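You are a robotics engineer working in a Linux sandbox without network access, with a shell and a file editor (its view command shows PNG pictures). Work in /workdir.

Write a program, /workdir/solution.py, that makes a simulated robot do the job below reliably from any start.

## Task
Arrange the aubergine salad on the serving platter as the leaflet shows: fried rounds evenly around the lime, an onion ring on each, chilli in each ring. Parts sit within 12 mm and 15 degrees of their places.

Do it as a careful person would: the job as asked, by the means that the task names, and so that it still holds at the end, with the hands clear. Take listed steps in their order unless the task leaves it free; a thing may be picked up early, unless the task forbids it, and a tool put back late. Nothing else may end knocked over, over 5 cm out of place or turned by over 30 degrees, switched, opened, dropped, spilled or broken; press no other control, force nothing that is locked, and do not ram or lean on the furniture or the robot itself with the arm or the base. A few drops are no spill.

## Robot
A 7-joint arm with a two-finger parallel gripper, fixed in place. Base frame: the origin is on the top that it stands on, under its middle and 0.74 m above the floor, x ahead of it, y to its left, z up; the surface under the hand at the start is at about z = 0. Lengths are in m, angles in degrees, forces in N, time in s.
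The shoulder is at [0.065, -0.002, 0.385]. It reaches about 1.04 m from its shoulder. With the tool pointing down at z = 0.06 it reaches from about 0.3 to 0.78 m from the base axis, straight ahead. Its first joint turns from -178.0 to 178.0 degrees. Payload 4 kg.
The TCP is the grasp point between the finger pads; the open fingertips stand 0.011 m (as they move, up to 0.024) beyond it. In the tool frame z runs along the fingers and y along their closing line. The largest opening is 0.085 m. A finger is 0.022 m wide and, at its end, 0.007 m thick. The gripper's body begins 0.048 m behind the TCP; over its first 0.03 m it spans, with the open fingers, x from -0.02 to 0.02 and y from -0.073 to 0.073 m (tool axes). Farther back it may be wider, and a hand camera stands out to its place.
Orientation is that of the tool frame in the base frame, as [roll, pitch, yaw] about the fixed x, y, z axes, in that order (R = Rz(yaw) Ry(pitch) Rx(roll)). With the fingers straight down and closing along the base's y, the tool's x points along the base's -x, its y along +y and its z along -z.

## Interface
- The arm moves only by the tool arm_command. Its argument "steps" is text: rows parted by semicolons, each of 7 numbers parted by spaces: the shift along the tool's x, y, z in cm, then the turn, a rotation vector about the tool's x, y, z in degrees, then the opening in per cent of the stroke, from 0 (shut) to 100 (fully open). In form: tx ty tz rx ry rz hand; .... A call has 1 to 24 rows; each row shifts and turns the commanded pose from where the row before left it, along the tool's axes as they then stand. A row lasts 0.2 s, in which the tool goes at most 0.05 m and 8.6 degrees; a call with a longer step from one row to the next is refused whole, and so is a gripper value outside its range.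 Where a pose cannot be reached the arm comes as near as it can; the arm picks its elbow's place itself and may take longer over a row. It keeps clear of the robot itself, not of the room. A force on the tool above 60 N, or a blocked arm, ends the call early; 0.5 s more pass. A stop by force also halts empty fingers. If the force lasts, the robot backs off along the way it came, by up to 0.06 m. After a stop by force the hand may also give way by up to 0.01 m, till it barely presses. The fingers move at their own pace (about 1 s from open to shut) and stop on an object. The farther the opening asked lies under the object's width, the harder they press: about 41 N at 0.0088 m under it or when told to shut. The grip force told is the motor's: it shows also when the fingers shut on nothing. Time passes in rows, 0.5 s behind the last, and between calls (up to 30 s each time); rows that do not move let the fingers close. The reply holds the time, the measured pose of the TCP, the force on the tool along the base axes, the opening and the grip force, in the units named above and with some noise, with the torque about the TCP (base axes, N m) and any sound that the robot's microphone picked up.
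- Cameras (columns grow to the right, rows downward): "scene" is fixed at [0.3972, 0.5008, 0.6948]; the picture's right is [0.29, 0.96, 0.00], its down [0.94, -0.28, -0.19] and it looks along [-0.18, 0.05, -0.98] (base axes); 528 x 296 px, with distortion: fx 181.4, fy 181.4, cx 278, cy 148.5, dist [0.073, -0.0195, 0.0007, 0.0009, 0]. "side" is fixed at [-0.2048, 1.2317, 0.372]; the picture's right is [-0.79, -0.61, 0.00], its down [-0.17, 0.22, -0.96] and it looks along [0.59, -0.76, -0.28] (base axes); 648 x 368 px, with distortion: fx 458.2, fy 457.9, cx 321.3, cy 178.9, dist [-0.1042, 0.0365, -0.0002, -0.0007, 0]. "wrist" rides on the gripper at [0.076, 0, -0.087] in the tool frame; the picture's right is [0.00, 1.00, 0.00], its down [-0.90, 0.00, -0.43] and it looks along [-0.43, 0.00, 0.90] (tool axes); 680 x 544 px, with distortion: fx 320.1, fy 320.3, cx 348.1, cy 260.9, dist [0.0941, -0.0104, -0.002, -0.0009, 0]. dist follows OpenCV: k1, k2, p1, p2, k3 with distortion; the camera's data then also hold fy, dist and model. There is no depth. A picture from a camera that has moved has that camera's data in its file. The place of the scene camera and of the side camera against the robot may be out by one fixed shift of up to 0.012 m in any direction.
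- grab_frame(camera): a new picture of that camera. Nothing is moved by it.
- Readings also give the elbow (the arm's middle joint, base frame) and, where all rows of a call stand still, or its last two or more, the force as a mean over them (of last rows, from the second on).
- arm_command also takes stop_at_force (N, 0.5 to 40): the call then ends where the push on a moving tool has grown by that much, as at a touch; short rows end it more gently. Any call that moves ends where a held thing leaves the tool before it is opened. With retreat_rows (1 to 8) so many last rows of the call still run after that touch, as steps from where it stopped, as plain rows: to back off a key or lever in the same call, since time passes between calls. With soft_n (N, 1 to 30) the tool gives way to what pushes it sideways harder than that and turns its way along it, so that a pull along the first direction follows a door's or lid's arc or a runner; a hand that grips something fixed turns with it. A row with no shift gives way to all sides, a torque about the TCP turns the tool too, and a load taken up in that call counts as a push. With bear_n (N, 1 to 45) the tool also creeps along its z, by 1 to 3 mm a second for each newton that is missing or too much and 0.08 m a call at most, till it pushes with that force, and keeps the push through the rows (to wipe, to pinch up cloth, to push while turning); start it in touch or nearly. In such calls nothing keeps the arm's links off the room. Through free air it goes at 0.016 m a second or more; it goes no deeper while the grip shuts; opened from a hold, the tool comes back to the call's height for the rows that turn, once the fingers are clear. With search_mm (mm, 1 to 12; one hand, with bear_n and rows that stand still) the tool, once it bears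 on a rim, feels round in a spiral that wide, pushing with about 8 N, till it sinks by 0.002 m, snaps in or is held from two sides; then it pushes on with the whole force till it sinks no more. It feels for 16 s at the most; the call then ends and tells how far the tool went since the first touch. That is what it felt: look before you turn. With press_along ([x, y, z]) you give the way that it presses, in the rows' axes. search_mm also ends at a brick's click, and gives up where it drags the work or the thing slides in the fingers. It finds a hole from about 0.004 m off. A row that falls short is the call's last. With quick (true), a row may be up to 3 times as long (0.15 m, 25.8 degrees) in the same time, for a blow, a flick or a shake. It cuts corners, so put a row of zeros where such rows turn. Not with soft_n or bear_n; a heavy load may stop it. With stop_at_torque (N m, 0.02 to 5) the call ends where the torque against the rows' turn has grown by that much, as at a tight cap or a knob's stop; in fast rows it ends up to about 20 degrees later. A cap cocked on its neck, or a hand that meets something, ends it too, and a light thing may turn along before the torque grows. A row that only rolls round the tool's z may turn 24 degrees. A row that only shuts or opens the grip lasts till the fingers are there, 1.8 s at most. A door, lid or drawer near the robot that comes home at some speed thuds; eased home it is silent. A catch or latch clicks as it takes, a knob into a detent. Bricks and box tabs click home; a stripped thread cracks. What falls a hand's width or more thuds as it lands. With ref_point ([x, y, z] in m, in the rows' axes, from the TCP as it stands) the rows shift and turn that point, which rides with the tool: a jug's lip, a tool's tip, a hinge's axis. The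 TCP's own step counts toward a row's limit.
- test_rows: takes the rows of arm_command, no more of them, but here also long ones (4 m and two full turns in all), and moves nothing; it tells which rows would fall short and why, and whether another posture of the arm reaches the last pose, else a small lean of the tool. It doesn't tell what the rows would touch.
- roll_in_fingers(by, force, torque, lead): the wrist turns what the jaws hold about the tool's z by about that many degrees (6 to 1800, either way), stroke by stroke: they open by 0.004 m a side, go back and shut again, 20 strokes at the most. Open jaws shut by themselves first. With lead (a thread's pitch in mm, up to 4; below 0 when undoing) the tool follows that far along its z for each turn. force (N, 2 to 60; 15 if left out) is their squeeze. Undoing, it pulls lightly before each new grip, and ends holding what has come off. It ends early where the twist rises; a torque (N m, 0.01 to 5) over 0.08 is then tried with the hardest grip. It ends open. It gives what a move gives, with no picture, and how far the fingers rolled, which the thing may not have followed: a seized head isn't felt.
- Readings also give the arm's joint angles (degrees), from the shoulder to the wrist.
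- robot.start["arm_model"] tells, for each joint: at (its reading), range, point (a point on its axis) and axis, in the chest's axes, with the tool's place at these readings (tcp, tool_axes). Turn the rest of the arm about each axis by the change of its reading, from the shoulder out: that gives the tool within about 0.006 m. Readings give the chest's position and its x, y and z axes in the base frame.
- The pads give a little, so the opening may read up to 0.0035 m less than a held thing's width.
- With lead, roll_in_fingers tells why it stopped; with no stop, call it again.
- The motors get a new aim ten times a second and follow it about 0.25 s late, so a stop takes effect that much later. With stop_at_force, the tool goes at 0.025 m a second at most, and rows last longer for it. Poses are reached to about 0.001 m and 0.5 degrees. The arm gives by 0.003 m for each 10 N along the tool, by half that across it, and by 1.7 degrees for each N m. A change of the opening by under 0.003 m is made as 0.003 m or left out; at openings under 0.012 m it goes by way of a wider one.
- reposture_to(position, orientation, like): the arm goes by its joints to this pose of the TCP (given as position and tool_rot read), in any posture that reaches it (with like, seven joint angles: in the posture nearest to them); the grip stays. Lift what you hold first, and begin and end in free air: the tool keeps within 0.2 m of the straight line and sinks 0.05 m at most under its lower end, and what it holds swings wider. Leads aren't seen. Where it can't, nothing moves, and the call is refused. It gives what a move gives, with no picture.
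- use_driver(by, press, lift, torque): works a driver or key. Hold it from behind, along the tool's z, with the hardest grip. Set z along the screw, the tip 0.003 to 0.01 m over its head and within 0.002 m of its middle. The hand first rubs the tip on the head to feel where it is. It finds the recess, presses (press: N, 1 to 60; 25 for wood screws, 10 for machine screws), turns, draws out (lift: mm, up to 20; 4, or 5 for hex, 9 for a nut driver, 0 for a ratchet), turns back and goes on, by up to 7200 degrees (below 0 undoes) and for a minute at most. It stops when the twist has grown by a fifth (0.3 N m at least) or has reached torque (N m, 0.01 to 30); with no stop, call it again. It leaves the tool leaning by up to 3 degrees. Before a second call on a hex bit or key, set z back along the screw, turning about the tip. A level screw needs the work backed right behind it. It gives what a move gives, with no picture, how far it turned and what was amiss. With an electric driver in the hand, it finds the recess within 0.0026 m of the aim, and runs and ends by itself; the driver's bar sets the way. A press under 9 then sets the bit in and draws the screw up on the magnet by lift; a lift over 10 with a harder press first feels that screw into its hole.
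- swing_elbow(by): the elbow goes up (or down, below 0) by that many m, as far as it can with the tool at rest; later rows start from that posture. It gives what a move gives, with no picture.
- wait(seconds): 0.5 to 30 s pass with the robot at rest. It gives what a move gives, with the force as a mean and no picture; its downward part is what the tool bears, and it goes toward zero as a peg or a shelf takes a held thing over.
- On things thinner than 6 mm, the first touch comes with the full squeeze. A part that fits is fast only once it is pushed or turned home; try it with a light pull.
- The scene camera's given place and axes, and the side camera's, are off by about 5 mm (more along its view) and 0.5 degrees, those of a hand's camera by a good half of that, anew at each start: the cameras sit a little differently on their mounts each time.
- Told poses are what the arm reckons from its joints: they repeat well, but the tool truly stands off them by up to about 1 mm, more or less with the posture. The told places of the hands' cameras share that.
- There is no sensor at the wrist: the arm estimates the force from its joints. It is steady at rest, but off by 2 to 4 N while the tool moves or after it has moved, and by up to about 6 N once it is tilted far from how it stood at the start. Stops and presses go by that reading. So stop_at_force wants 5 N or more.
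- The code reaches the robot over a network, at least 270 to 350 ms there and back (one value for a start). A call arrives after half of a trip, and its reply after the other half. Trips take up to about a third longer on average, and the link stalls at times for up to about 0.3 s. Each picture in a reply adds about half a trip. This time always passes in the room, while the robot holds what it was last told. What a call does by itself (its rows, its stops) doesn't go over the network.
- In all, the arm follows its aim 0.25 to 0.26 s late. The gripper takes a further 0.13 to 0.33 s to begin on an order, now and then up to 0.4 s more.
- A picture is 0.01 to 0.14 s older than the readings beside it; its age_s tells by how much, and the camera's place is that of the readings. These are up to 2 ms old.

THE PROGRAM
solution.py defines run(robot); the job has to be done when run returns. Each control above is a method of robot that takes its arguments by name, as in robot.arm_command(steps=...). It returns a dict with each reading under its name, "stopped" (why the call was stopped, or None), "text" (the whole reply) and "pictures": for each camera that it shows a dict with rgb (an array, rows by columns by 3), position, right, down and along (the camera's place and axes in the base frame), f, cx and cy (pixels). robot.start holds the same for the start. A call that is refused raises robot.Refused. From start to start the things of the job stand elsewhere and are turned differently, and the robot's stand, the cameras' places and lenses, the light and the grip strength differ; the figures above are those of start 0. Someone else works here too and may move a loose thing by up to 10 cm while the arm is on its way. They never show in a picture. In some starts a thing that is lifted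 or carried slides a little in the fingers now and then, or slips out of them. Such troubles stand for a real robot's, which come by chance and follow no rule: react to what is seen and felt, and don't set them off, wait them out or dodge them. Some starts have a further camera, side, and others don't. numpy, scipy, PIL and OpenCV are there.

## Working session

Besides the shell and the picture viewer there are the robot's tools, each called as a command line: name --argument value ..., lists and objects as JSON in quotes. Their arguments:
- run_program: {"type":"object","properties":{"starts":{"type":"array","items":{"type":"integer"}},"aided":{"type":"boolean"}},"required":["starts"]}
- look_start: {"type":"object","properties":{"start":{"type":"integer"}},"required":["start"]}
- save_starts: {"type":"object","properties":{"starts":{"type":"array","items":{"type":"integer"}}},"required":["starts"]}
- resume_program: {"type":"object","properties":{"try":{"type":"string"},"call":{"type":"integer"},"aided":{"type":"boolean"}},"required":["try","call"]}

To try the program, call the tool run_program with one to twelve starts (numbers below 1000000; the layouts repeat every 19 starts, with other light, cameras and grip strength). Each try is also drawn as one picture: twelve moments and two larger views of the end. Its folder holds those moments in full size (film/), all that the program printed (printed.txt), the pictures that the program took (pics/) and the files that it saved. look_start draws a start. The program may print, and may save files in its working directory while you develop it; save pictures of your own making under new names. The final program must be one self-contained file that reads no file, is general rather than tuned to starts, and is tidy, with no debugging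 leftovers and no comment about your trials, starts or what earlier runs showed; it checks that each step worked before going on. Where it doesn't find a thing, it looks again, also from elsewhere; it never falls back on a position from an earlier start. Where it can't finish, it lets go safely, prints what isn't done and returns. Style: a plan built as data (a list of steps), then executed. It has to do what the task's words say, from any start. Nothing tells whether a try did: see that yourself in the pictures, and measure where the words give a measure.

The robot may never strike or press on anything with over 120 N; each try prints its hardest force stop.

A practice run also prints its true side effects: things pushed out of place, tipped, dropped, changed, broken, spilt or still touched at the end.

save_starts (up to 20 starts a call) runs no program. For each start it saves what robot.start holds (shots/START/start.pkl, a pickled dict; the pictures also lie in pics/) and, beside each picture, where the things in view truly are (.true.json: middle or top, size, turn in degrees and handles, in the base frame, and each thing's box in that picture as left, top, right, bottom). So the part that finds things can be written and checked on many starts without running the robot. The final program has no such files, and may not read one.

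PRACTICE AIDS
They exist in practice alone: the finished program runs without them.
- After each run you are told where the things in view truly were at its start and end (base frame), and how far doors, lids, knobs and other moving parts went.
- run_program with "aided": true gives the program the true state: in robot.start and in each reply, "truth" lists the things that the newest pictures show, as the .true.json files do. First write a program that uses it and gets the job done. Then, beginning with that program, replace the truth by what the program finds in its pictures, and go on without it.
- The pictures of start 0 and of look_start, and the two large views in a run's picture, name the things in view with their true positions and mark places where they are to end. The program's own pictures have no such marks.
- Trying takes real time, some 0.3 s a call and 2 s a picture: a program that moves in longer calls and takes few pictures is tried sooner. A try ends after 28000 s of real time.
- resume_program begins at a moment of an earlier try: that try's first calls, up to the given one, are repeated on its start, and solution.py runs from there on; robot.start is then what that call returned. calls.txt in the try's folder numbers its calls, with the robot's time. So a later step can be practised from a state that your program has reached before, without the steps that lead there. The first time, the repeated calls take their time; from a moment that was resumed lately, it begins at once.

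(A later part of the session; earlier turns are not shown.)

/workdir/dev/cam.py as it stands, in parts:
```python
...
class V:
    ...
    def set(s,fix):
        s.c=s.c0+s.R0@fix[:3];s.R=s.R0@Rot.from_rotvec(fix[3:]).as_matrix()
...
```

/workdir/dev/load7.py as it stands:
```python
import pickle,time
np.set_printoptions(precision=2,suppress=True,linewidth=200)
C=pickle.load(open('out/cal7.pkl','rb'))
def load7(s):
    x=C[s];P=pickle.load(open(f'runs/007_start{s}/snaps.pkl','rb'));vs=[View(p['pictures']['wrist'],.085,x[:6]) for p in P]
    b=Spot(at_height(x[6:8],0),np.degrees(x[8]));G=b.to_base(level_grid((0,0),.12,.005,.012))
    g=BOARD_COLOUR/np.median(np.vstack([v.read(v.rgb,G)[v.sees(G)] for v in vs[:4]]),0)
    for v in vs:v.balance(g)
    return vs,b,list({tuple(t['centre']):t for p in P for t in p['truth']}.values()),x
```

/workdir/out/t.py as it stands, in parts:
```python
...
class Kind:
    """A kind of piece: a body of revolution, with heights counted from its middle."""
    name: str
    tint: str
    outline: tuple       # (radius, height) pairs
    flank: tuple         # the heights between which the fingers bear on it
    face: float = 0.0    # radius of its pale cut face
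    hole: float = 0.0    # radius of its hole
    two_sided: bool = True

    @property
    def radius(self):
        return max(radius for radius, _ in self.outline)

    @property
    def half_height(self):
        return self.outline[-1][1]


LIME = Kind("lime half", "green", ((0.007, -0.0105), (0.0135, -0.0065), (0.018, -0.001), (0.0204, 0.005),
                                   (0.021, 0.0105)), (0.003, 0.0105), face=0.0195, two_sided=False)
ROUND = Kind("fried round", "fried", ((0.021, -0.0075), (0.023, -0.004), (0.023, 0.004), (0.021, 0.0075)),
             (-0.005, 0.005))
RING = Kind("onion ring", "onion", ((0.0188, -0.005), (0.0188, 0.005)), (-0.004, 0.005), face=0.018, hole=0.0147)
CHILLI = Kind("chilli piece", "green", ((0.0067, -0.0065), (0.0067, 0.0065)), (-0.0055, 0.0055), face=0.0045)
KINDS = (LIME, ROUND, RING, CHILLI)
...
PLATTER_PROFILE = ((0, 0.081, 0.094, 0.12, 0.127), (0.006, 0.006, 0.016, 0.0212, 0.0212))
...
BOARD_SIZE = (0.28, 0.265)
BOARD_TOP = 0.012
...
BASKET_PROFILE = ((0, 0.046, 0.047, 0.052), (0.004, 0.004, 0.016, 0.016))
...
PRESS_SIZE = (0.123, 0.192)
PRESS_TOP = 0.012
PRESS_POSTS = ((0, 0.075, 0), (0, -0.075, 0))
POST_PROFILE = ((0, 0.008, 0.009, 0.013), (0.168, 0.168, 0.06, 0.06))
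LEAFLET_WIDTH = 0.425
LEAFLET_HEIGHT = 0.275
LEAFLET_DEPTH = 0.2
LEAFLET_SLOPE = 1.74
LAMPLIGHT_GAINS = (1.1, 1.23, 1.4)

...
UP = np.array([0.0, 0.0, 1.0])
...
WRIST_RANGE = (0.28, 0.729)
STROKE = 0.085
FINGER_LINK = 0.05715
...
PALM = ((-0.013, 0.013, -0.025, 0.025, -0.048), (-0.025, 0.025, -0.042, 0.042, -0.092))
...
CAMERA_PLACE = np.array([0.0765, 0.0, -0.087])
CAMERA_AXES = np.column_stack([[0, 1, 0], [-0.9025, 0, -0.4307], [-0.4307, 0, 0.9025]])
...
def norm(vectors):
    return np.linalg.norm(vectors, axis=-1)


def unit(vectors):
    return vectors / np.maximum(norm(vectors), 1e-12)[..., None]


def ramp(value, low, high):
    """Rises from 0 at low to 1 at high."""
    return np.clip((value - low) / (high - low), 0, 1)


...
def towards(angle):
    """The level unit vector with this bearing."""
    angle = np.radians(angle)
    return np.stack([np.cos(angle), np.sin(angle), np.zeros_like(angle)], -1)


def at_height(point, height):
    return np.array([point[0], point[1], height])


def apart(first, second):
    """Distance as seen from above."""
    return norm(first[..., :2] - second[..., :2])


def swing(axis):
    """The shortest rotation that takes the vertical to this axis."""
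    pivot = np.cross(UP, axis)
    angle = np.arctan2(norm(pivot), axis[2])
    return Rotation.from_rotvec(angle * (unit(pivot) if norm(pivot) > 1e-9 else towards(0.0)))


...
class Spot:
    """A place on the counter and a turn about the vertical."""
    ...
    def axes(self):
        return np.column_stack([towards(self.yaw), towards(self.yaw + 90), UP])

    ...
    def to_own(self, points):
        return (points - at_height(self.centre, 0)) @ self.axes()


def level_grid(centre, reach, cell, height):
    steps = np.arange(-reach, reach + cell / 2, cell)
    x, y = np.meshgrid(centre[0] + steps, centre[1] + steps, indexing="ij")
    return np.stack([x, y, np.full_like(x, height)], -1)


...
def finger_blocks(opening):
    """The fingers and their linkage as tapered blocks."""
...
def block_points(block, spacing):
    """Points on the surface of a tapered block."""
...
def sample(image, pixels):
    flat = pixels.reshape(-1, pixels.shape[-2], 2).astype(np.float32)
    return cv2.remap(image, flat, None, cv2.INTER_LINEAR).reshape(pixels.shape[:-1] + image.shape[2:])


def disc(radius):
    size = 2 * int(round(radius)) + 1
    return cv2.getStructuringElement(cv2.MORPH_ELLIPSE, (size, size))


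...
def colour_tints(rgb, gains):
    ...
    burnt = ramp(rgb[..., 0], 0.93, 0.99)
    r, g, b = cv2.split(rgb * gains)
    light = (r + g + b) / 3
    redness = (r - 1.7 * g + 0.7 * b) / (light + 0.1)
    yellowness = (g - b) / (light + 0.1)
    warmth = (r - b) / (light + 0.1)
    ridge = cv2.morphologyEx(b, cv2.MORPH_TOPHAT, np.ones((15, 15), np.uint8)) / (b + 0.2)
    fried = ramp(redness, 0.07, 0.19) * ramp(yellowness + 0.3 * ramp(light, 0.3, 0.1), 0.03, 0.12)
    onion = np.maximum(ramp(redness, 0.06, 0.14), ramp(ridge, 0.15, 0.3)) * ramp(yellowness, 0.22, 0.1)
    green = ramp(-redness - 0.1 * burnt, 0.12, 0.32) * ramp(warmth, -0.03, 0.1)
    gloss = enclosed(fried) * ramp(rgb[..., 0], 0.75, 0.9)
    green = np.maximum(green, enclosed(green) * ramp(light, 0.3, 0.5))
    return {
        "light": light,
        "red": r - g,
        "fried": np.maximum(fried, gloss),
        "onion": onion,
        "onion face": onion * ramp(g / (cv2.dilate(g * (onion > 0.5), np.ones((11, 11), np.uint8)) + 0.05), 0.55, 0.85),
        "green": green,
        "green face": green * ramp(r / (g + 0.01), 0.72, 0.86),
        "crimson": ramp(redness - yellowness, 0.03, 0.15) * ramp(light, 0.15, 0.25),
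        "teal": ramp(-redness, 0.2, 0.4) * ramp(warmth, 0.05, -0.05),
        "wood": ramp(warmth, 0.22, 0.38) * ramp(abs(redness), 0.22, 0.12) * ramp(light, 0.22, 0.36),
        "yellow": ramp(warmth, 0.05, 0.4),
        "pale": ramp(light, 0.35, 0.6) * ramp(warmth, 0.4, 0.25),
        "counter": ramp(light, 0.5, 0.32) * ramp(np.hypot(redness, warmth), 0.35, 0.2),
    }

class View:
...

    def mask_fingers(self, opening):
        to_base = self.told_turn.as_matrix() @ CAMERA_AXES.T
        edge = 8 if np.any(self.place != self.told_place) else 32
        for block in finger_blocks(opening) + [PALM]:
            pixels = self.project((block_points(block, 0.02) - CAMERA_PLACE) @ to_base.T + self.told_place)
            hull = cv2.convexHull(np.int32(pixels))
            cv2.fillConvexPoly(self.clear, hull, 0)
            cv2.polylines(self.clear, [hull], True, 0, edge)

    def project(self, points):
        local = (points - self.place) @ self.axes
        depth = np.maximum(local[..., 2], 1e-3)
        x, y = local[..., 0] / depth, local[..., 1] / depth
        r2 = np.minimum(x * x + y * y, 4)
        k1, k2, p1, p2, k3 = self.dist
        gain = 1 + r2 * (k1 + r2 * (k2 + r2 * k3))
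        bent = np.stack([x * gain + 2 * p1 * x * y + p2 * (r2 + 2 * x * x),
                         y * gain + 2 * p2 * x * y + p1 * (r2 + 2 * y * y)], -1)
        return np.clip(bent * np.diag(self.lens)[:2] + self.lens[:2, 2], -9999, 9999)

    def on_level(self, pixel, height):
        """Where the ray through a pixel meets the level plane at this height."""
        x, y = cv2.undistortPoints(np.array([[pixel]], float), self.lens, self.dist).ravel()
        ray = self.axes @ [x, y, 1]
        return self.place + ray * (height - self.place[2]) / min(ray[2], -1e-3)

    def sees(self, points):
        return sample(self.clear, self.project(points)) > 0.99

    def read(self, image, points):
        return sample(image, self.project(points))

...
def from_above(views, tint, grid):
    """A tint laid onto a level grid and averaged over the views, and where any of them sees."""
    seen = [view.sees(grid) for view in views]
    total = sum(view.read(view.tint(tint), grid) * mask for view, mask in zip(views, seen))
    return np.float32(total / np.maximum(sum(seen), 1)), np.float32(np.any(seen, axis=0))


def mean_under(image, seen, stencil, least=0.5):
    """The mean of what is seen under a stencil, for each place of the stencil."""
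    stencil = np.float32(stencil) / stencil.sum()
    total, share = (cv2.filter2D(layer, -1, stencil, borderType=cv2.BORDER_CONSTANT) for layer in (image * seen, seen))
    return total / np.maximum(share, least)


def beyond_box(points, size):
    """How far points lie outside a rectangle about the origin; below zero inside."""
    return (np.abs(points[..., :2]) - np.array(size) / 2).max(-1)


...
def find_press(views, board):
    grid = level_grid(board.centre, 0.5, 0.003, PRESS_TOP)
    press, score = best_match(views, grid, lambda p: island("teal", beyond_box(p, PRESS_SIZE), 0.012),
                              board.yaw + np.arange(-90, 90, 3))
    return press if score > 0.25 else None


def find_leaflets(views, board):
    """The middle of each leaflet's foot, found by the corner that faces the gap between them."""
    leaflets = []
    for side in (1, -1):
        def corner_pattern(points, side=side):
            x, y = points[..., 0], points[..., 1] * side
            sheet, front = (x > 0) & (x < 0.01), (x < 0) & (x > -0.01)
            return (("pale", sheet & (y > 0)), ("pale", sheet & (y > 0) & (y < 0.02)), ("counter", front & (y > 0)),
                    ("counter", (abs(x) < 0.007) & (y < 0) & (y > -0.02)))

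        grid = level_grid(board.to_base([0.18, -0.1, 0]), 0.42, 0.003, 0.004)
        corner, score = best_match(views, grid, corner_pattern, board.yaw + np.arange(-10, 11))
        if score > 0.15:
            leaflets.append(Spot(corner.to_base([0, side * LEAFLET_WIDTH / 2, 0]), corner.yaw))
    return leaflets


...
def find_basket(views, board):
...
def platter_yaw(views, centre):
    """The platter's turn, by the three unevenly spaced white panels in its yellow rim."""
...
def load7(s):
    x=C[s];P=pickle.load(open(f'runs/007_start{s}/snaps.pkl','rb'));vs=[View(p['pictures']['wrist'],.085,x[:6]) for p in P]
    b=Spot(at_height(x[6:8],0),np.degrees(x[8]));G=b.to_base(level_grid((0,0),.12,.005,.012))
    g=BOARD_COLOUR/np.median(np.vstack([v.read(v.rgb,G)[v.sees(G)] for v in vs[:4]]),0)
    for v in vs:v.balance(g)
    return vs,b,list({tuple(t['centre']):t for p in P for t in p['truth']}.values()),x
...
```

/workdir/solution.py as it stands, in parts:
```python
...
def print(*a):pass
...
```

View /workdir/out/a.png

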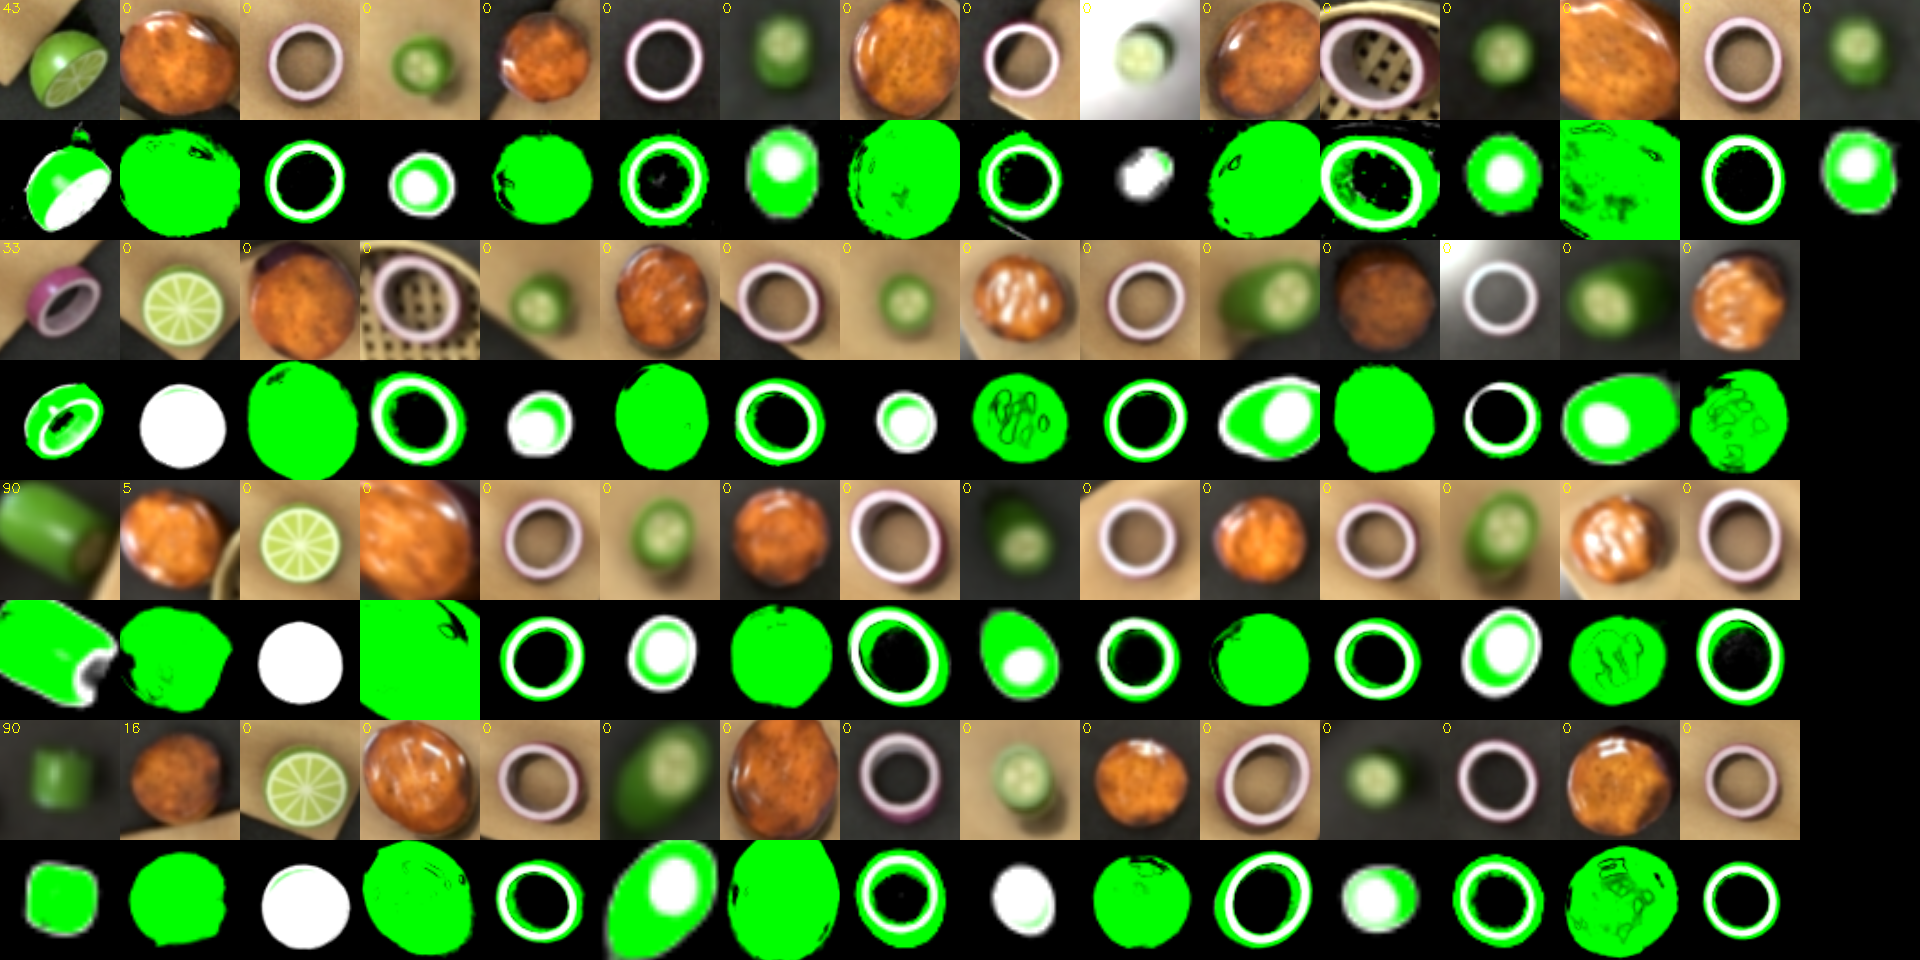

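```bash
cd /workdir && python - <<'E'
s=open('src/a_head.py').read()
s=s.replace('''    two_sided: bool = True
''','''    two_sided: bool = True
    hidden_by: tuple = ()  # the tints of what may lie on it
''')
s=s.replace('''             (-0.005, 0.005))''','''             (-0.005, 0.005), hidden_by=("onion", "green"))''')
s=s.replace('''face=0.018, hole=0.0147)''','''face=0.018, hole=0.0147,
            hidden_by=("green",))''')
s=s.replace('''LAMPLIGHT_GAINS''','''PRESS_KIT_PROFILE = ((0.03, 0.031, 0.1, 0.11), (0, 0.03, 0.03, 0.09))
LAMPLIGHT_GAINS''')
s=s.replace('''STROKE =''','''PLINTH_SIZE, PLINTH_TOP = (0.28, 0.46), 0.12
STROKE =''')
open('src/a_head.py','w').write(s)
s=open('src/d_view.py').read()
s=s.replace('''"green face": green * ramp(r / (g + 0.01), 0.72, 0.86),''','''"green face": cv2.morphologyEx(green * ramp(r / (g + 0.01), 0.72, 0.86), cv2.MORPH_OPEN, disc(2)),''')
a=s.index('    def mask_fingers');b=s.index('    def project')
s=s[:a]+'''    def mask_fingers(self, opening):
        to_base = self.told_turn.as_matrix() @ CAMERA_AXES.T
        edge = 8 if np.any(self.place != self.told_place) else 32
        for block in finger_blocks(opening) + [PALM]:
            self.hide((block_points(block, 0.02) - CAMERA_PLACE) @ to_base.T + self.told_place, edge)

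    def hide(self, points, edge=6):
        """Masks a convex thing that is given by points on it."""
        ahead = points[unit(points - self.place) @ self.axes[:, 2] > 0.45]
        if len(ahead) > 2:
            hull = cv2.convexHull(np.int32(self.project(ahead)))
            cv2.fillConvexPoly(self.clear, hull, 0)
            cv2.polylines(self.clear, [hull], True, 0, edge)

'''+s[b:]
a=s.index('    def on_level');b=s.index('    def sees')
s=s[:a]+s[b:]
open('src/d_view.py','w').write(s)
s=open('src/e_fixtures.py').read()
s=s.replace('board.to_base([0.18, -0.1, 0]), 0.42, 0.003, 0.004)','board.to_base([0.18, -0.13 + 0.22 * side, 0]), 0.24, 0.003, 0.004)').replace('if score > 0.15:','if score > 0.3:')
open('src/e_fixtures.py','w').write(s)
E
cat > src/f_relief.py <<'E'

# ---------------------------------------------------------------- the lie of the land

@dataclass
class Relief:
    """A map of heights, with the middle of its first cell at corner."""
    corner: np.ndarray
    heights: np.ndarray
    CELL = 0.0015

    @classmethod
    def flat(cls, centre, reach):
        return cls(centre[:2] - reach, np.zeros((round(2 * reach / cls.CELL),) * 2, np.float32))

    def cells(self, points):
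        index = np.clip((points[..., :2] - self.corner) / self.CELL + 0.5, 0, len(self.heights) - 1).astype(int)
        return index[..., 0], index[..., 1]

    def at(self, points):
        return self.heights[self.cells(points)]

    def add(self, spot, reach, shape):
        """Adds a thing whose shape gives heights for points in its own frame."""
        (x0, x1), (y0, y1) = self.cells(spot.centre + [[-reach], [reach]])
        x, y = np.mgrid[x0:x1 + 1, y0:y1 + 1] * self.CELL + self.corner[:, None, None]
        window = self.heights[x0:x1 + 1, y0:y1 + 1]
        window[:] = np.maximum(window, shape(spot.to_own(np.stack([x, y, np.zeros_like(x)], -1))))

    def add_round(self, centre, profile):
        self.add(Spot(centre), profile[0][-1], lambda points: np.interp(norm(points), *profile, right=0))

    def with_pieces(self, pieces):
        relief = Relief(self.corner, self.heights.copy())
        for piece in pieces:
            points = piece.to_base(surface_points(piece.kind, 0.001))
            np.maximum.at(relief.heights, self.cells(points), np.float32(points[:, 2]))
        return relief

    def widened(self, margin):
        return Relief(self.corner, cv2.dilate(self.heights, disc(margin / self.CELL)))


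def leaflet_heights(points):
    """A leaflet, which leans back on its foot."""
    x, y = points[..., 0], points[..., 1]
    return np.clip(x * LEAFLET_SLOPE + 0.004, 0, LEAFLET_HEIGHT) * (abs(y) < LEAFLET_WIDTH / 2) * (x < LEAFLET_DEPTH)


@dataclass
class Fixtures:
    """The large things on the counter. The board's x points at the wall, its y away from the press."""
    board: Spot
    platter: Spot
    press: Spot
    basket: Spot
    leaflets: list

    def relief(self):
        relief = Relief.flat(self.board.centre, 0.7)
        relief.add(Spot(np.zeros(3)), 0.3, lambda p: PLINTH_TOP * (beyond_box(p, PLINTH_SIZE) < 0))
        relief.add(self.board, 0.2, lambda p: BOARD_TOP * (beyond_box(p, BOARD_SIZE) < 0))
        relief.add(self.press, 0.12, lambda p: PRESS_TOP * (beyond_box(p, PRESS_SIZE) < 0))
        for post in self.press.to_base(PRESS_POSTS):
            relief.add_round(post, POST_PROFILE)
        relief.add_round(self.platter.centre, PLATTER_PROFILE)
        if self.basket:
            relief.add_round(self.basket.centre, BASKET_PROFILE)
        for leaflet in self.leaflets:
            relief.add(leaflet, 0.3, leaflet_heights)
        kit = self.board.to_own(self.press.centre)[1]
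        wall = max(self.board.to_own(leaflet.centre)[0] for leaflet in self.leaflets) + LEAFLET_DEPTH - 0.01
        relief.add(self.board, 0.7, lambda p: np.interp(kit - p[..., 1], *PRESS_KIT_PROFILE) + (p[..., 0] > wall))
        return relief

    def mask(self, view):
        """Masks what stands tall enough to hide the counter."""
        across, up = np.meshgrid(np.linspace(-0.5, 0.5, 30) * LEAFLET_WIDTH, np.linspace(0, LEAFLET_HEIGHT, 20))
        for leaflet in self.leaflets:
            view.hide(leaflet.to_base(np.stack([up / LEAFLET_SLOPE, across, up], -1).reshape(-1, 3)))
        for post in self.press.to_base(PRESS_POSTS):
            view.hide(post + revolve([(0.007, height) for height in np.linspace(0, POST_PROFILE[1][0], 10)], 8))

E
cat >> src/b_geom.py <<'E'

def revolve(outline, count=24):
    """Points on the circles that (radius, height) pairs describe about the vertical."""
    radii, heights = np.array(outline, float).T[..., None, None]
    return (radii * towards(np.arange(count) * 360 / count) + heights * UP).reshape(-1, 3)

E
cat > src/g_pieces.py <<'E'

# ---------------------------------------------------------------- finding the pieces

@lru_cache(maxsize=None)
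def surface_points(kind, spacing):
    corners = np.array([(kind.hole, -kind.half_height), *kind.outline, (kind.hole, kind.half_height)])
    section = np.vstack([np.linspace(a, b, int(norm(b - a) / spacing) + 2) for a, b in zip(corners, corners[1:])])
    return revolve(np.unique(section, axis=0), int(2 * np.pi * kind.radius / spacing) + 4)


@lru_cache(maxsize=None)
def drawing_circles(kind):
    """The circles of a kind's upper and lower face, of its hole at both ends, and of its body."""
    ends = [(radius, side * kind.half_height) for radius in (kind.face, kind.hole) for side in (1, -1)]
    return revolve(ends + list(kind.outline)).reshape(-1, 24, 3)


@dataclass(eq=False)
class Piece:
    kind: Kind
    centre: np.ndarray
    axis: np.ndarray = field(default_factory=UP.copy)

    @property
    def tilt(self):
        return np.degrees(np.arccos(np.clip(self.axis[2], -1, 1)))

    def to_base(self, points):
        return points @ swing(self.axis).as_matrix().T + self.centre

    def moved(self, shift, turn=np.zeros(3)):
        axis = Rotation.from_rotvec(turn).apply(self.axis)
        return Piece(self.kind, self.centre + shift, -axis if self.kind.two_sided and axis[2] < 0 else axis)

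    def footing(self, ground):
        """The heights of points on it and of the ground under them, leaving out what it only abuts."""
        points = self.to_base(surface_points(self.kind, 0.004))
        return points[:, 2], ground.at(points + (self.centre - points) * 0.003 / self.kind.radius)

    def settled(self, ground):
        own, under = self.footing(ground)
        return self.moved((under - own).max() * UP)


class Patch:
    """The part of a view around a piece, against which poses of the piece are tried."""
    DIRECTIONS = np.float32(towards(np.arange(0.0, 360, 15))[:, :2])

    def __init__(self, view, piece, others=()):
        kind, self.view = piece.kind, view
        outline = view.project(piece.to_base(revolve(kind.outline)))
        size = 0.7 * np.ptp(outline, axis=0).max() + 4
        steps = np.linspace(-size, size, min(40, int(2 * size)))
        pixels = (np.dstack(np.meshgrid(steps, steps)) + view.project(piece.centre)).reshape(-1, 2)
        self.reaches = self.DIRECTIONS @ np.float32(pixels.T)
        self.blur = max(2.5, 1.5 * (steps[1] - steps[0]))
        self.body = sample(view.tint(kind.tint), pixels)
        self.face = sample(view.tint(kind.tint + " face"), pixels) if kind.face else 0
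        self.weight = sample(view.clear, pixels)
        drawn, _ = self.draw(piece)
        self.area = drawn.sum() + 1e-6
        self.in_sight = self.weight @ drawn / self.area
        for tint in kind.hidden_by:
            self.weight *= 1 - ramp(sample(view.tint(tint), pixels) - self.body, 0, 0.5)
        for other in others:
            if other.kind.tint == kind.tint and apart(other.centre, piece.centre) < 0.08:
                self.weight *= 1 - self.draw(other)[0]

    def cover(self, corners, growth=0.0):
        """How far each pixel is covered by the convex hull of some points in the picture."""
        limits = (corners.reshape(-1, 2) @ self.DIRECTIONS.T).max(0) + growth
        return np.clip(0.5 - (self.reaches - np.float32(limits)[:, None]).max(0) / self.blur, 0, 1)

    def draw(self, piece):
        kind = piece.kind
        circles = self.view.project(piece.to_base(drawing_circles(kind)))
        from_below = int((self.view.place - piece.centre) @ piece.axis < 0)
        body = self.cover(circles[4:], 0.5)
        face = self.cover(circles[from_below]) if kind.face and (kind.two_sided or not from_below) else 0 * body
        if kind.hole:
            body = body - np.minimum(self.cover(circles[2], -0.5), self.cover(circles[3], -0.5))
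            face = face - self.cover(circles[2 + from_below])
        return body, face

    def misfit(self, piece):
        body, face = self.draw(piece)
        return (np.array([body - self.body, face - self.face]) * self.weight).ravel() / np.sqrt(self.area)

    def overlap(self, piece):
        body, _ = self.draw(piece)
        return self.weight @ np.minimum(body, self.body) / (self.weight @ np.maximum(body, self.body) + 0.02 * self.area)


def misfit(piece, patches):
    return sum(np.square(patch.misfit(piece)).sum() for patch in patches) / len(patches)


def refine(piece, patches, shifts, turns=np.zeros((0, 3))):
    """Fits a pose to the patches. Shifts and turns (rad) span the ways, and likely amounts, of change."""
    def posed(x):
        return piece.moved(x[:len(shifts)] @ shifts, x[len(shifts):] @ turns)

    def misses(x):
        trial = posed(x)
        return np.concatenate([12 * patch.misfit(trial) for patch in patches] + [x])

    def slopes(x):
        here = misses(x)
        return np.column_stack([(misses(x + step) - here) / 0.02 for step in 0.02 * np.eye(len(x))])

    return posed(least_squares(misses, np.zeros(len(shifts) + len(turns)), slopes, ftol=0.002, max_nfev=15).x)


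def fit_piece(piece, patches, ground):
    """The pose that explains the patches best: level, unless a tilted one does clearly better."""
    kind, sideways = piece.kind, 0.01 * np.eye(3)[:2]
    level = refine(refine(piece, patches, sideways).settled(ground), patches, sideways)
    uneven = np.ptp(ground.at(level.centre + revolve([(kind.radius + 0.001, 0), (kind.radius / 2, 0)]))) > 0.003
    tilts = (20, 40, 65, 90) if uneven else (90,)
    if not kind.two_sided:
        tilts = (20, 50, 90, 170)
    sight = unit(sum(unit(patch.view.place - level.centre) for patch in patches))
    trials = []
    for tilt, way in product(np.radians(tilts), np.arange(0.0, 360, 30)):
        trial = level.moved(0, tilt * towards(way))
        trials.append(trial.moved(sight * (trial.settled(ground).centre - level.centre)[2] / sight[2]))
    tilted = min(trials, key=lambda trial: misfit(trial, patches))
    turns = swing(tilted.axis).apply(np.eye(3)[:2]) if len(tilts) > 1 else UP[None]
    tilted = refine(tilted, patches, np.diag([0.01, 0.01, 0.001]), 0.3 * turns)
    DBG.append((misfit(level, patches), misfit(tilted, patches), tilted.tilt, uneven))
    return tilted if tilted.tilt > 8 and misfit(tilted, patches) < 0.85 * misfit(level, patches) else level


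def likely_places(kind, views, grid, ground):
    """Places on the grid where a blot of the kind's colour and size shows, the clearest first."""
    cell = grid[1, 0, 0] - grid[0, 0, 0]
    points = grid + (ground.at(grid) + kind.half_height)[..., None] * UP
    tint, seen = from_above(views, kind.tint, points)
    for other in kind.hidden_by:
        seen *= 1 - ramp(from_above(views, other, points)[0] - tint, 0, 1)
    radius = norm(level_grid((0, 0), cell * round(0.034 / cell), cell, 0))
    on = (radius >= kind.hole) & (radius < kind.radius)
    off = (radius < kind.hole - 0.005) | (abs(radius - kind.radius - 0.007) < 0.003)
    score = mean_under(tint, seen, on) - mean_under(tint, seen, off)
    peaks = (score > 0.22) & (score == cv2.dilate(score, disc(0.7 * kind.radius / cell)))
    return points[peaks][np.argsort(-score[peaks])][:12]


def find_pieces(views, bare, centre, reach):
    """All the pieces that the views show within reach of a place, on the relief bare."""
    grid, found = level_grid(centre, reach + 0.03, 0.002, 0), []
    for kind in KINDS:
        ground = bare.with_pieces(found)
        for place in likely_places(kind, views, grid, ground):
            piece = Piece(kind, place)
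            if apart(place, centre) > reach or bare.at(place) > 0.04:
                continue
            patches = [Patch(view, piece, found) for view in views if view.sees(place[None])[0]]
            patches = sorted((patch for patch in patches if patch.in_sight > 0.6),
                             key=lambda patch: norm(patch.view.place - place) / patch.in_sight)[:4]
            if patches:
                piece = fit_piece(piece, patches, ground)
                piece.dbg = DBG[-1], [patch.overlap(piece) for patch in patches]
                if np.median([patch.overlap(piece) for patch in patches]) > 0.3:
                    found.append(piece)
    return found
DBG=[]

E
cat >> dev/load7.py <<'E'
import os
def kind_of(t):
    return {'lime half':LIME,'fried aubergine round':ROUND,'red onion ring':RING,'green chilli piece':CHILLI}.get(t['name'])
def fixtures7(s,vs,b,x):
    f=f'out/fix7_{s}.pkl'
    if not os.path.exists(f):
        pl=at_height(x[9:11],0)
        pickle.dump(Fixtures(b,Spot(pl,platter_yaw(vs,pl)),find_press(vs,b),find_basket(vs,b),find_leaflets(vs,b)),open(f,'wb'))
    return pickle.load(open(f,'rb'))
def report(found,T,b,all=False):
    T=[t for t in T if kind_of(t)];used=set();E=[]
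    for p in found:
        c=[(norm(p.centre-t['centre']),i) for i,t in enumerate(T) if kind_of(t) is p.kind]
        d,i=min(c) if c else (1,0)
        dbg=f"{np.round(p.dbg[0],2)} {np.round(p.dbg[1],2)}" if hasattr(p,'dbg') else ''
        if d>.012 or i in used: print('  EXTRA',p.kind.name,np.round(b.to_own(p.centre),3).tolist(),round(p.tilt),dbg);continue
        used.add(i);tt=T[i]['tilt'];tt=min(tt,180-tt) if p.kind.two_sided else tt;E.append(d)
        if all or d>.003 or abs(tt-p.tilt)>7 or tt>7 or np.median(p.dbg[1])<.6: print('  ',p.kind.name,np.round((p.centre-T[i]['centre'])*1000,1),'tilt',round(p.tilt),tt,dbg)
    print('  mean err',np.round(np.mean(E)*1000,1),'n',len(E))
    return [t for i,t in enumerate(T) if i not in used]
E
(cat src/[a-g]_*.py dev/load7.py; cat <<'E'
for s in C:
    vs,b,T,x=load7(s);F=fixtures7(s,vs,b,x)
    t0=time.time();bare=F.relief()
    for v in vs:F.mask(v)
    t1=time.time();found=find_pieces(vs,bare,b.centre,.5)
    print(s,round(t1-t0,1),round(time.time()-t1,1))
    for t in report(found,T,b):print('  MISSED',t['name'],b.to_own(np.array(t['centre'])),t['tilt'])
E
) > out/t.py && time OMP_NUM_THREADS=1 python out/t.py
```

```text
1 0.4 13.1
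  EXTRA lime half [-0.18, -0.12, 0.021] 90 [ 1.41  0.49 89.68  0.  ] [0.31 0.32 0.18 0.36]
   fried round [-0.7  1.4  0.1] tilt 17 24 [ 0.05  0.03 17.28  1.  ] [0.9  0.9  0.92 0.9 ]
  EXTRA chilli piece [-0.185, -0.051, 0.007] 90 [ 0.46  0.17 90.    0.  ] [0.87 0.7  0.83 0.69]
  mean err 1.2 n 14
  MISSED green chilli piece [-0.18 -0.13  0.01] 0
10 0.3 15.3
  EXTRA lime half [0.22, -0.006, 0.013] 66 [ 1.12  0.38 66.15  0.  ] [0.28 0.33 0.54]
   onion ring [0.7 0.4 1.9] tilt 34 33 [ 1.06  0.25 33.8   1.  ] [0.84 0.75 0.8  0.83]
  mean err 1.3 n 15
11 0.3 14.3
  EXTRA lime half [0.242, -0.051, 0.02] 89 [ 1.38  0.47 89.44  0.  ] [0.3  0.31 0.32]
  EXTRA onion ring [-0.114, 0.42, 0.039] 55 [ 1.93  1.06 55.15  1.  ] [0.3  0.45]
  EXTRA chilli piece [-0.038, 0.006, 0.019] 0 [ 0.39  0.68 90.    0.  ] [0.89 0.89 0.81 0.41]
  mean err 0.8 n 14
  MISSED green chilli piece [ 0.25 -0.05  0.01] 0
12 0.2 11.0
   onion ring [ 1.  -0.1  0.9] tilt 24 23 [ 0.87  0.45 23.72  1.  ] [0.75 0.56 0.67 0.67]
   onion ring [0.6 0.7 0. ] tilt 0 0 [ 0.42  1.3  90.    0.  ] [0.55 0.54 0.66]
  EXTRA chilli piece [-0.094, -0.064, 0.019] 0 [ 0.34  0.71 90.    0.  ] [0.85 0.83 0.78 0.91]
  mean err 1.4 n 15
17 0.2 13.6
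  EXTRA lime half [-0.041, -0.154, 0.019] 78 [ 1.31  0.39 77.85  0.  ] [0.4  0.48 0.43 0.44]
  EXTRA lime half [0.236, -0.172, 0.02] 95 [ 1.4   0.44 95.33  0.  ] [0.3  0.31 0.33]
   fried round [ 1.7 -1.5 -5.5] tilt 0 16 [ 0.05  0.25 90.    0.  ] [0.92 0.89 0.92 0.85]
  EXTRA onion ring [0.087, 0.362, 0.04] 56 [ 1.9   1.03 56.29  1.  ] [0.35 0.47]
  EXTRA chilli piece [-0.033, 0.14, 0.006] 0 [ 0.23  0.49 90.    0.  ] [0.8  0.72 0.72 0.79]
  mean err 1.3 n 12
  MISSED green chilli piece [ 0.25 -0.17  0.01] 0
  MISSED green chilli piece [-0.06 -0.15  0.01] 0
  MISSED green chilli piece [-0.03 -0.17  0.01] 90
2 0.2 12.0
  EXTRA lime half [0.162, -0.016, 0.019] 79 [ 1.37  0.44 79.01  0.  ] [0.33 0.34 0.32 0.34]
  EXTRA lime half [-0.152, -0.114, 0.02] 86 [ 1.5   0.45 85.72  1.  ] [0.21 0.29 0.42 0.31]
   onion ring [-1.   1.2  1. ] tilt 24 23 [ 0.8   0.3  23.93  1.  ] [0.79 0.67 0.7  0.7 ]
  EXTRA onion ring [0.105, 0.463, 0.019] 90 [ 1.09  0.74 90.    0.  ] [0.3]
  EXTRA chilli piece [0.177, -0.113, 0.027] 0 [ 0.28  0.28 20.02  1.  ] [0.35 0.34 0.11 0.37]
  EXTRA chilli piece [0.168, -0.1, 0.027] 0 [ 0.61  0.58 23.07  1.  ] [0.38 0.37 0.24 0.2 ]
  mean err 1.4 n 14
  MISSED green chilli piece [ 0.17 -0.02  0.01] 180
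3 0.1 8.6
  EXTRA lime half [-0.149, -0.077, 0.024] 92 [ 1.59  0.45 91.91  1.  ] [0.27 0.37 0.16 0.35]
  EXTRA chilli piece [0.097, -0.016, 0.019] 0 [ 0.25  0.64 90.    0.  ] [0.92 0.8  0.89 0.86]
  mean err 1.1 n 14
  MISSED green chilli piece [-0.15 -0.08  0.01] 90
4 0.2 8.6
  EXTRA lime half [0.179, -0.088, 0.02] 80 [ 1.1   0.41 80.4   0.  ] [0.33 0.21 0.27 0.36]
   chilli piece [1.8 0.4 0.6] tilt 90 90 [ 0.4   0.13 90.    0.  ] [0.85 0.75 0.84 0.84]
  mean err 1.2 n 15
  MISSED green chilli piece [ 0.18 -0.1   0.01] 0
5 0.2 7.4
   lime half [0.5 0.4 1.4] tilt 11 0 [ 0.23  0.19 10.7   0.  ] [0.87 0.84 0.84 0.8 ]
  EXTRA lime half [0.265, -0.032, 0.021] 89 [ 1.36  0.43 89.21  0.  ] [0.27 0.38]
   chilli piece [-0.9 -0.5  2. ] tilt 90 90 [ 0.5   0.16 90.    0.  ] [0.75 0.77 0.82 0.76]
  mean err 0.8 n 15
  MISSED green chilli piece [ 0.27 -0.03  0.01] 0
7 0.2 7.9
   lime half [ 1.6 -1.4 -1. ] tilt 38 43 [ 0.44  0.13 38.17  1.  ] [0.81 0.83 0.86 0.82]
  EXTRA lime half [0.221, -0.04, 0.02] 85 [ 1.36  0.43 84.76  0.  ] [0.29 0.32 0.44]
  EXTRA lime half [0.255, -0.092, 0.021] 87 [ 1.38  0.37 87.31  0.  ] [0.31 0.41]
  mean err 1.6 n 14
  MISSED green chilli piece [ 0.26 -0.09  0.01] 0
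  MISSED green chilli piece [ 0.23 -0.04  0.01] 0
real	3m2.160s
user	2m56.930s
sys	0m2.114s
```

```bash
cd /workdir && (cat src/[a-g]_*.py dev/load7.py; cat <<'E'
rows=[]
for s in (12,2,7):
    vs,b,T,x=load7(s);F=fixtures7(s,vs,b,x);bare=F.relief()
    for v in vs:F.mask(v)
    r=[]
    for t in T:
        if kind_of(t) is not RING: continue
        p=Piece(RING,np.array(t['centre']))
        P=[Patch(v,p) for v in vs if v.sees(p.centre[None])[0]];P=sorted([q for q in P if q.in_sight>.6],key=lambda q:norm(q.view.place-p.centre))[:3]
        p=fit_piece(p,P,bare)
        for q in P:
            n=int(len(q.body)**.5);bo,fa=q.draw(p)
            im=np.vstack([np.dstack([bo,q.body,bo]).reshape(n,n,3),np.dstack([fa,q.face,fa]).reshape(n,n,3)])
            im=cv2.resize(im,(120,240),interpolation=0);cv2.putText(im,'%.2f'%q.overlap(p),(2,12),0,.45,(0,1,1),1);r.append(im)
    while len(r)<15:r.append(r[0]*0)
    rows.append(np.hstack(r[:15]))
cv2.imwrite('out/a.png',np.uint8(np.clip(np.vstack(rows),0,1)*255))
E
) > out/t.py && time OMP_NUM_THREADS=1 python out/t.py
```

```text
real	0m5.583s
user	0m4.891s
sys	0m0.504s
```

View /workdir/out/a.png

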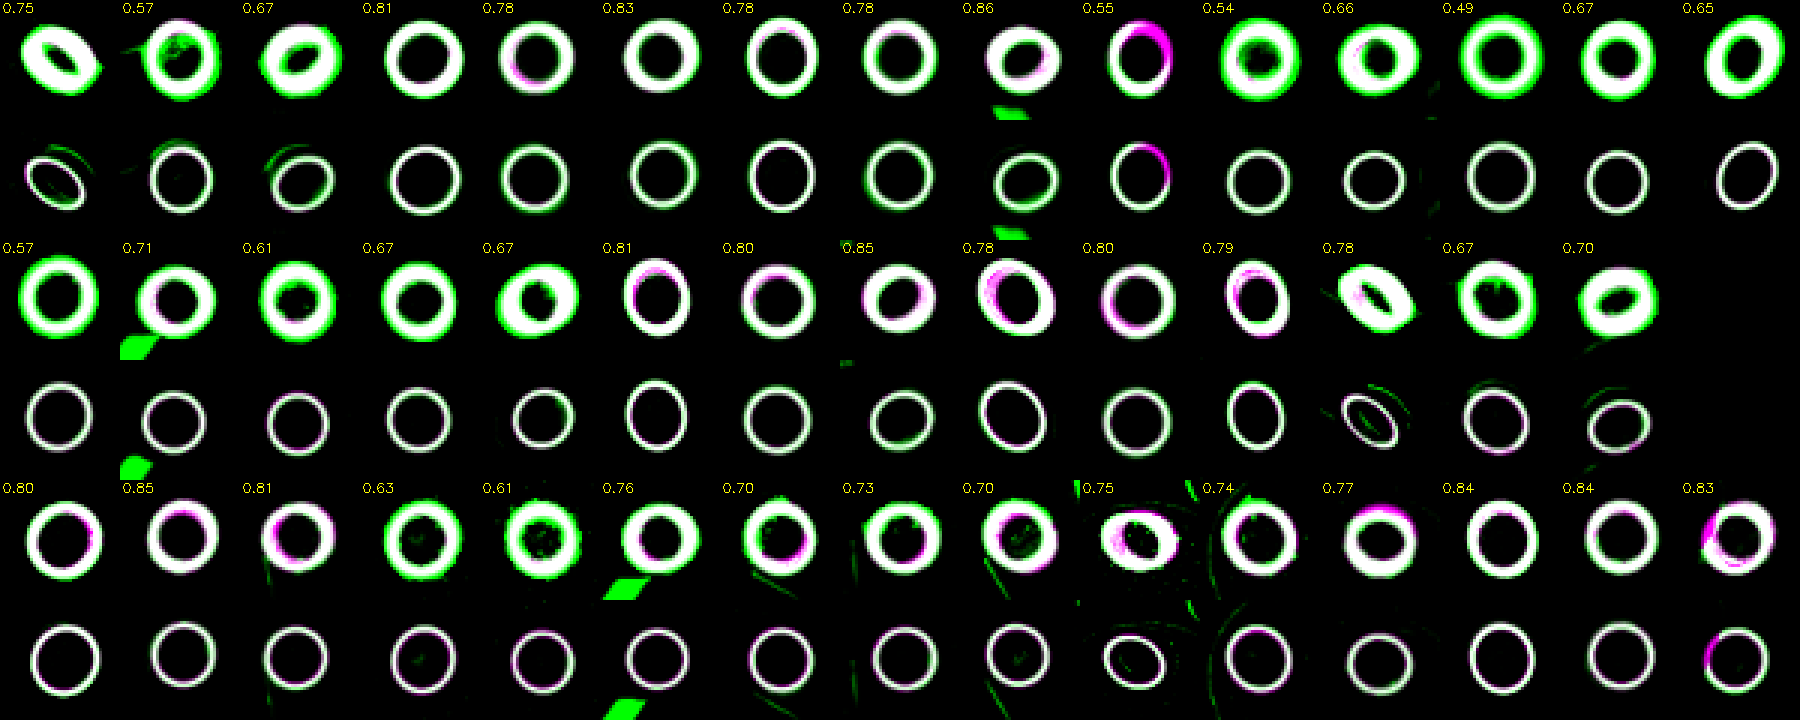

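```bash
cd /workdir && python - <<'E'
s=open('src/d_view.py').read()
s=s.replace('np.maximum(ramp(redness, 0.06, 0.14), ramp(ridge, 0.15, 0.3)) * ramp(yellowness, 0.22, 0.1)','np.maximum(purple, ramp(ridge, 0.15, 0.3)) * ramp(yellowness, 0.22, 0.1)')
s=s.replace('    onion = np.max','    purple = ramp(redness, 0.06, 0.14) * ramp(r - g, 0.02, 0.06)\n    onion = np.max')
open('src/d_view.py','w').write(s)
s=open('src/g_pieces.py').read()
a=s.index('    def overlap');b=s.index('def misfit(piece, patches)')
s=s[:a]+'''    def overlap(self, piece):
        drawn, seen = np.array(self.draw(piece)), np.array([self.body, self.face])
        return (np.minimum(drawn, seen) @ self.weight).sum() / ((np.maximum(drawn, seen) @ self.weight).sum() + 0.02 * self.area)


'''+s[b:]
s=s.replace('if kind.face else 0\n','if kind.face else 0 * self.body\n')
s=s.replace('(kind.radius + 0.001, 0)','(kind.radius + 0.004, 0)')
a=s.index('def find_pieces')
s=s[:a]+'''def patches_of(piece, views, others):
    """The piece's patches in the nearest views that show most of it."""
    patches = [Patch(view, piece, others) for view in views if view.sees(piece.centre[None])[0]]
    return sorted((patch for patch in patches if patch.in_sight > 0.6),
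                  key=lambda patch: norm(patch.view.place - piece.centre) / patch.in_sight)[:4]


def find_pieces(views, bare, centre, reach, known=()):
    """The known pieces and all others that the views show within reach of a place, on the relief bare."""
    grid, found = level_grid(centre, reach + 0.03, 0.002, 0), list(known)
    for rank, kind in enumerate(KINDS):
        ground = bare.with_pieces(piece for piece in found if piece.kind in KINDS[:rank])
        for place in likely_places(kind, views, grid, ground):
            taken = any(other.kind.tint == kind.tint and apart(other.centre, place) < other.kind.radius for other in found)
            if taken or apart(place, centre) > reach or bare.at(place) > 0.04:
                continue
            patches = patches_of(Piece(kind, place), views, found)
            if patches and overlap(Piece(kind, place), patches) > 0.15:
                piece = fit_piece(Piece(kind, place), patches, ground)
                piece.dbg = DBG[-1], [patch.overlap(piece) for patch in patches]
                if overlap(piece, patches) > 0.45:
                    found.append(piece)
    return found
DBG=[]

'''
s=s.replace('def refine(','''def overlap(piece, patches):
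    return np.mean([patch.overlap(piece) for patch in patches])


def refine(''')
open('src/g_pieces.py','w').write(s)
E
(cat src/[a-g]_*.py dev/load7.py; cat <<'E'
for s in C:
    vs,b,T,x=load7(s);F=fixtures7(s,vs,b,x)
    t0=time.time();bare=F.relief()
    for v in vs:F.mask(v)
    t1=time.time();found=find_pieces(vs,bare,b.centre,.5)
    print(s,round(t1-t0,1),round(time.time()-t1,1),[sum(p.kind is k for p in found) for k in KINDS])
    for t in report(found,T,b):print('  MISSED',t['name'],b.to_own(np.array(t['centre'])),t['tilt'])
st=pickle.load(open('shots/0/start.pkl','rb'));print([j['range'] for j in st['arm_model']['joints']] if 'joints' in st['arm_model'] else st['arm_model'])
E
) > out/t.py && time OMP_NUM_THREADS=1 python out/t.py
```

```text
1 0.3 10.1 [1, 5, 5, 5]
   fried round [-0.7  1.4  0.1] tilt 17 24 [ 0.05  0.03 17.38  1.  ] [0.9  0.9  0.92 0.89]
  EXTRA chilli piece [-0.185, -0.051, 0.007] 90 [ 0.46  0.17 90.    0.  ] [0.82 0.67 0.79 0.66]
  mean err 1.2 n 15
10 0.2 14.8 [1, 5, 5, 5]
   onion ring [0.8 0.3 1.8] tilt 33 33 [ 0.98  0.17 33.17  1.  ] [0.79 0.76 0.77 0.76]
  EXTRA chilli piece [0.227, -0.017, 0.006] 0 [ 0.21  0.49 90.    0.  ] [0.67 0.71 0.77]
  mean err 1.3 n 15
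11 0.3 10.9 [1, 5, 5, 5]
  EXTRA chilli piece [-0.038, 0.006, 0.019] 0 [ 0.39  0.68 90.    0.  ] [0.71 0.65 0.65 0.35]
  mean err 0.8 n 15
12 0.2 9.1 [1, 5, 5, 5]
   onion ring [0.8 0.1 0.8] tilt 24 23 [ 0.73  0.3  23.54  1.  ] [0.76 0.67 0.7  0.71]
  EXTRA chilli piece [-0.094, -0.064, 0.019] 0 [ 0.34  0.71 90.    0.  ] [0.72 0.63 0.61 0.67]
  mean err 1.4 n 15
17 0.2 10.8 [1, 5, 5, 5]
   fried round [0.5 0.8 0.7] tilt 10 16 [0.05 0.02 9.61 1.  ] [0.94 0.9  0.93 0.93]
  EXTRA chilli piece [-0.034, 0.141, 0.008] 12 [ 0.23  0.17 11.8   1.  ] [0.83 0.73 0.74 0.73]
   chilli piece [ 0.7 -0.3  0.4] tilt 90 90 [ 0.44  0.19 90.    0.  ] [0.73 0.74 0.68 0.75]
  mean err 0.9 n 15
2 0.2 9.8 [1, 5, 5, 5]
   onion ring [-1.1  1.2  1. ] tilt 23 23 [ 0.68  0.19 23.03  1.  ] [0.78 0.75 0.75 0.73]
  EXTRA chilli piece [-0.154, -0.117, 0.008] 90 [ 0.51  0.24 90.    0.  ] [0.8  0.83 0.6  0.65]
  mean err 1.4 n 15
3 0.3 10.6 [1, 5, 5, 5]
   fried round [1.  1.9 4.4] tilt 24 5 [ 0.07  0.06 24.48  1.  ] [0.88 0.9  0.84 0.88]
  EXTRA chilli piece [0.097, -0.016, 0.019] 0 [ 0.25  0.64 90.    0.  ] [0.77 0.62 0.69 0.76]
   chilli piece [-0.2  1.7  0.7] tilt 90 90 [ 0.52  0.25 90.    0.  ] [0.72 0.64 0.75 0.67]
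  mean err 1.3 n 15
4 0.2 11.3 [1, 5, 5, 5]
   chilli piece [1.8 0.4 0.6] tilt 90 90 [ 0.4   0.13 90.    0.  ] [0.8  0.73 0.78 0.79]
  mean err 1.2 n 16
5 0.2 10.5 [1, 5, 5, 5]
   lime half [0.5 0.4 1.4] tilt 11 0 [ 0.23  0.19 10.7   0.  ] [0.87 0.78 0.83 0.8 ]
   chilli piece [-1.  -0.5  2. ] tilt 86 90 [ 0.5   0.16 85.99  1.  ] [0.74 0.75 0.76 0.73]
  mean err 0.8 n 16
7 0.2 12.1 [1, 5, 5, 5]
   lime half [ 1.6 -1.4 -1. ] tilt 38 43 [ 0.44  0.13 38.17  1.  ] [0.8  0.84 0.83 0.8 ]
  mean err 1.7 n 16
{'at': [63.35, 19.66, -5.31, 94.48, 1.91, 65.82, 111.01], 'range': [[-175.0, 175.0], [-126.0, 126.0], [-175.0, 175.0], [2.0, 145.0], [-175.0, 175.0], [-117.0, 117.0], [-175.0, 175.0]], 'point': [[0.06, 0.0, -0.1283], [0.0648, -0.0024, 0.0], [0.1022, 0.058, 0.1982], [0.1281, 0.1236, 0.3965], [0.1899, 0.3038, 0.3117], [0.2241, 0.3943, 0.2686], [0.224, 0.3947, 0.1011]], 'axis': [[0.0, 0.0, 1.0], [-0.8938, 0.4485, 0.0], [-0.1509, -0.3007, -0.9417], [-0.929, 0.3687, 0.0311], [-0.325, -0.8534, 0.4075], [-0.9344, 0.3562, 0.0006], [-0.0002, -0.0023, 1.0]], 'slides': [False, False, False, False, False, False, False], 'tcp': [0.224, 0.3951, -0.0409], 'tool_axes': [[-1.0, -0.0026, -0.0002], [-0.0026, 1.0, 0.0023], [0.0002, 0.0023, -1.0]]}
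real	1m55.084s
user	1m44.211s
sys	0m1.616s
```

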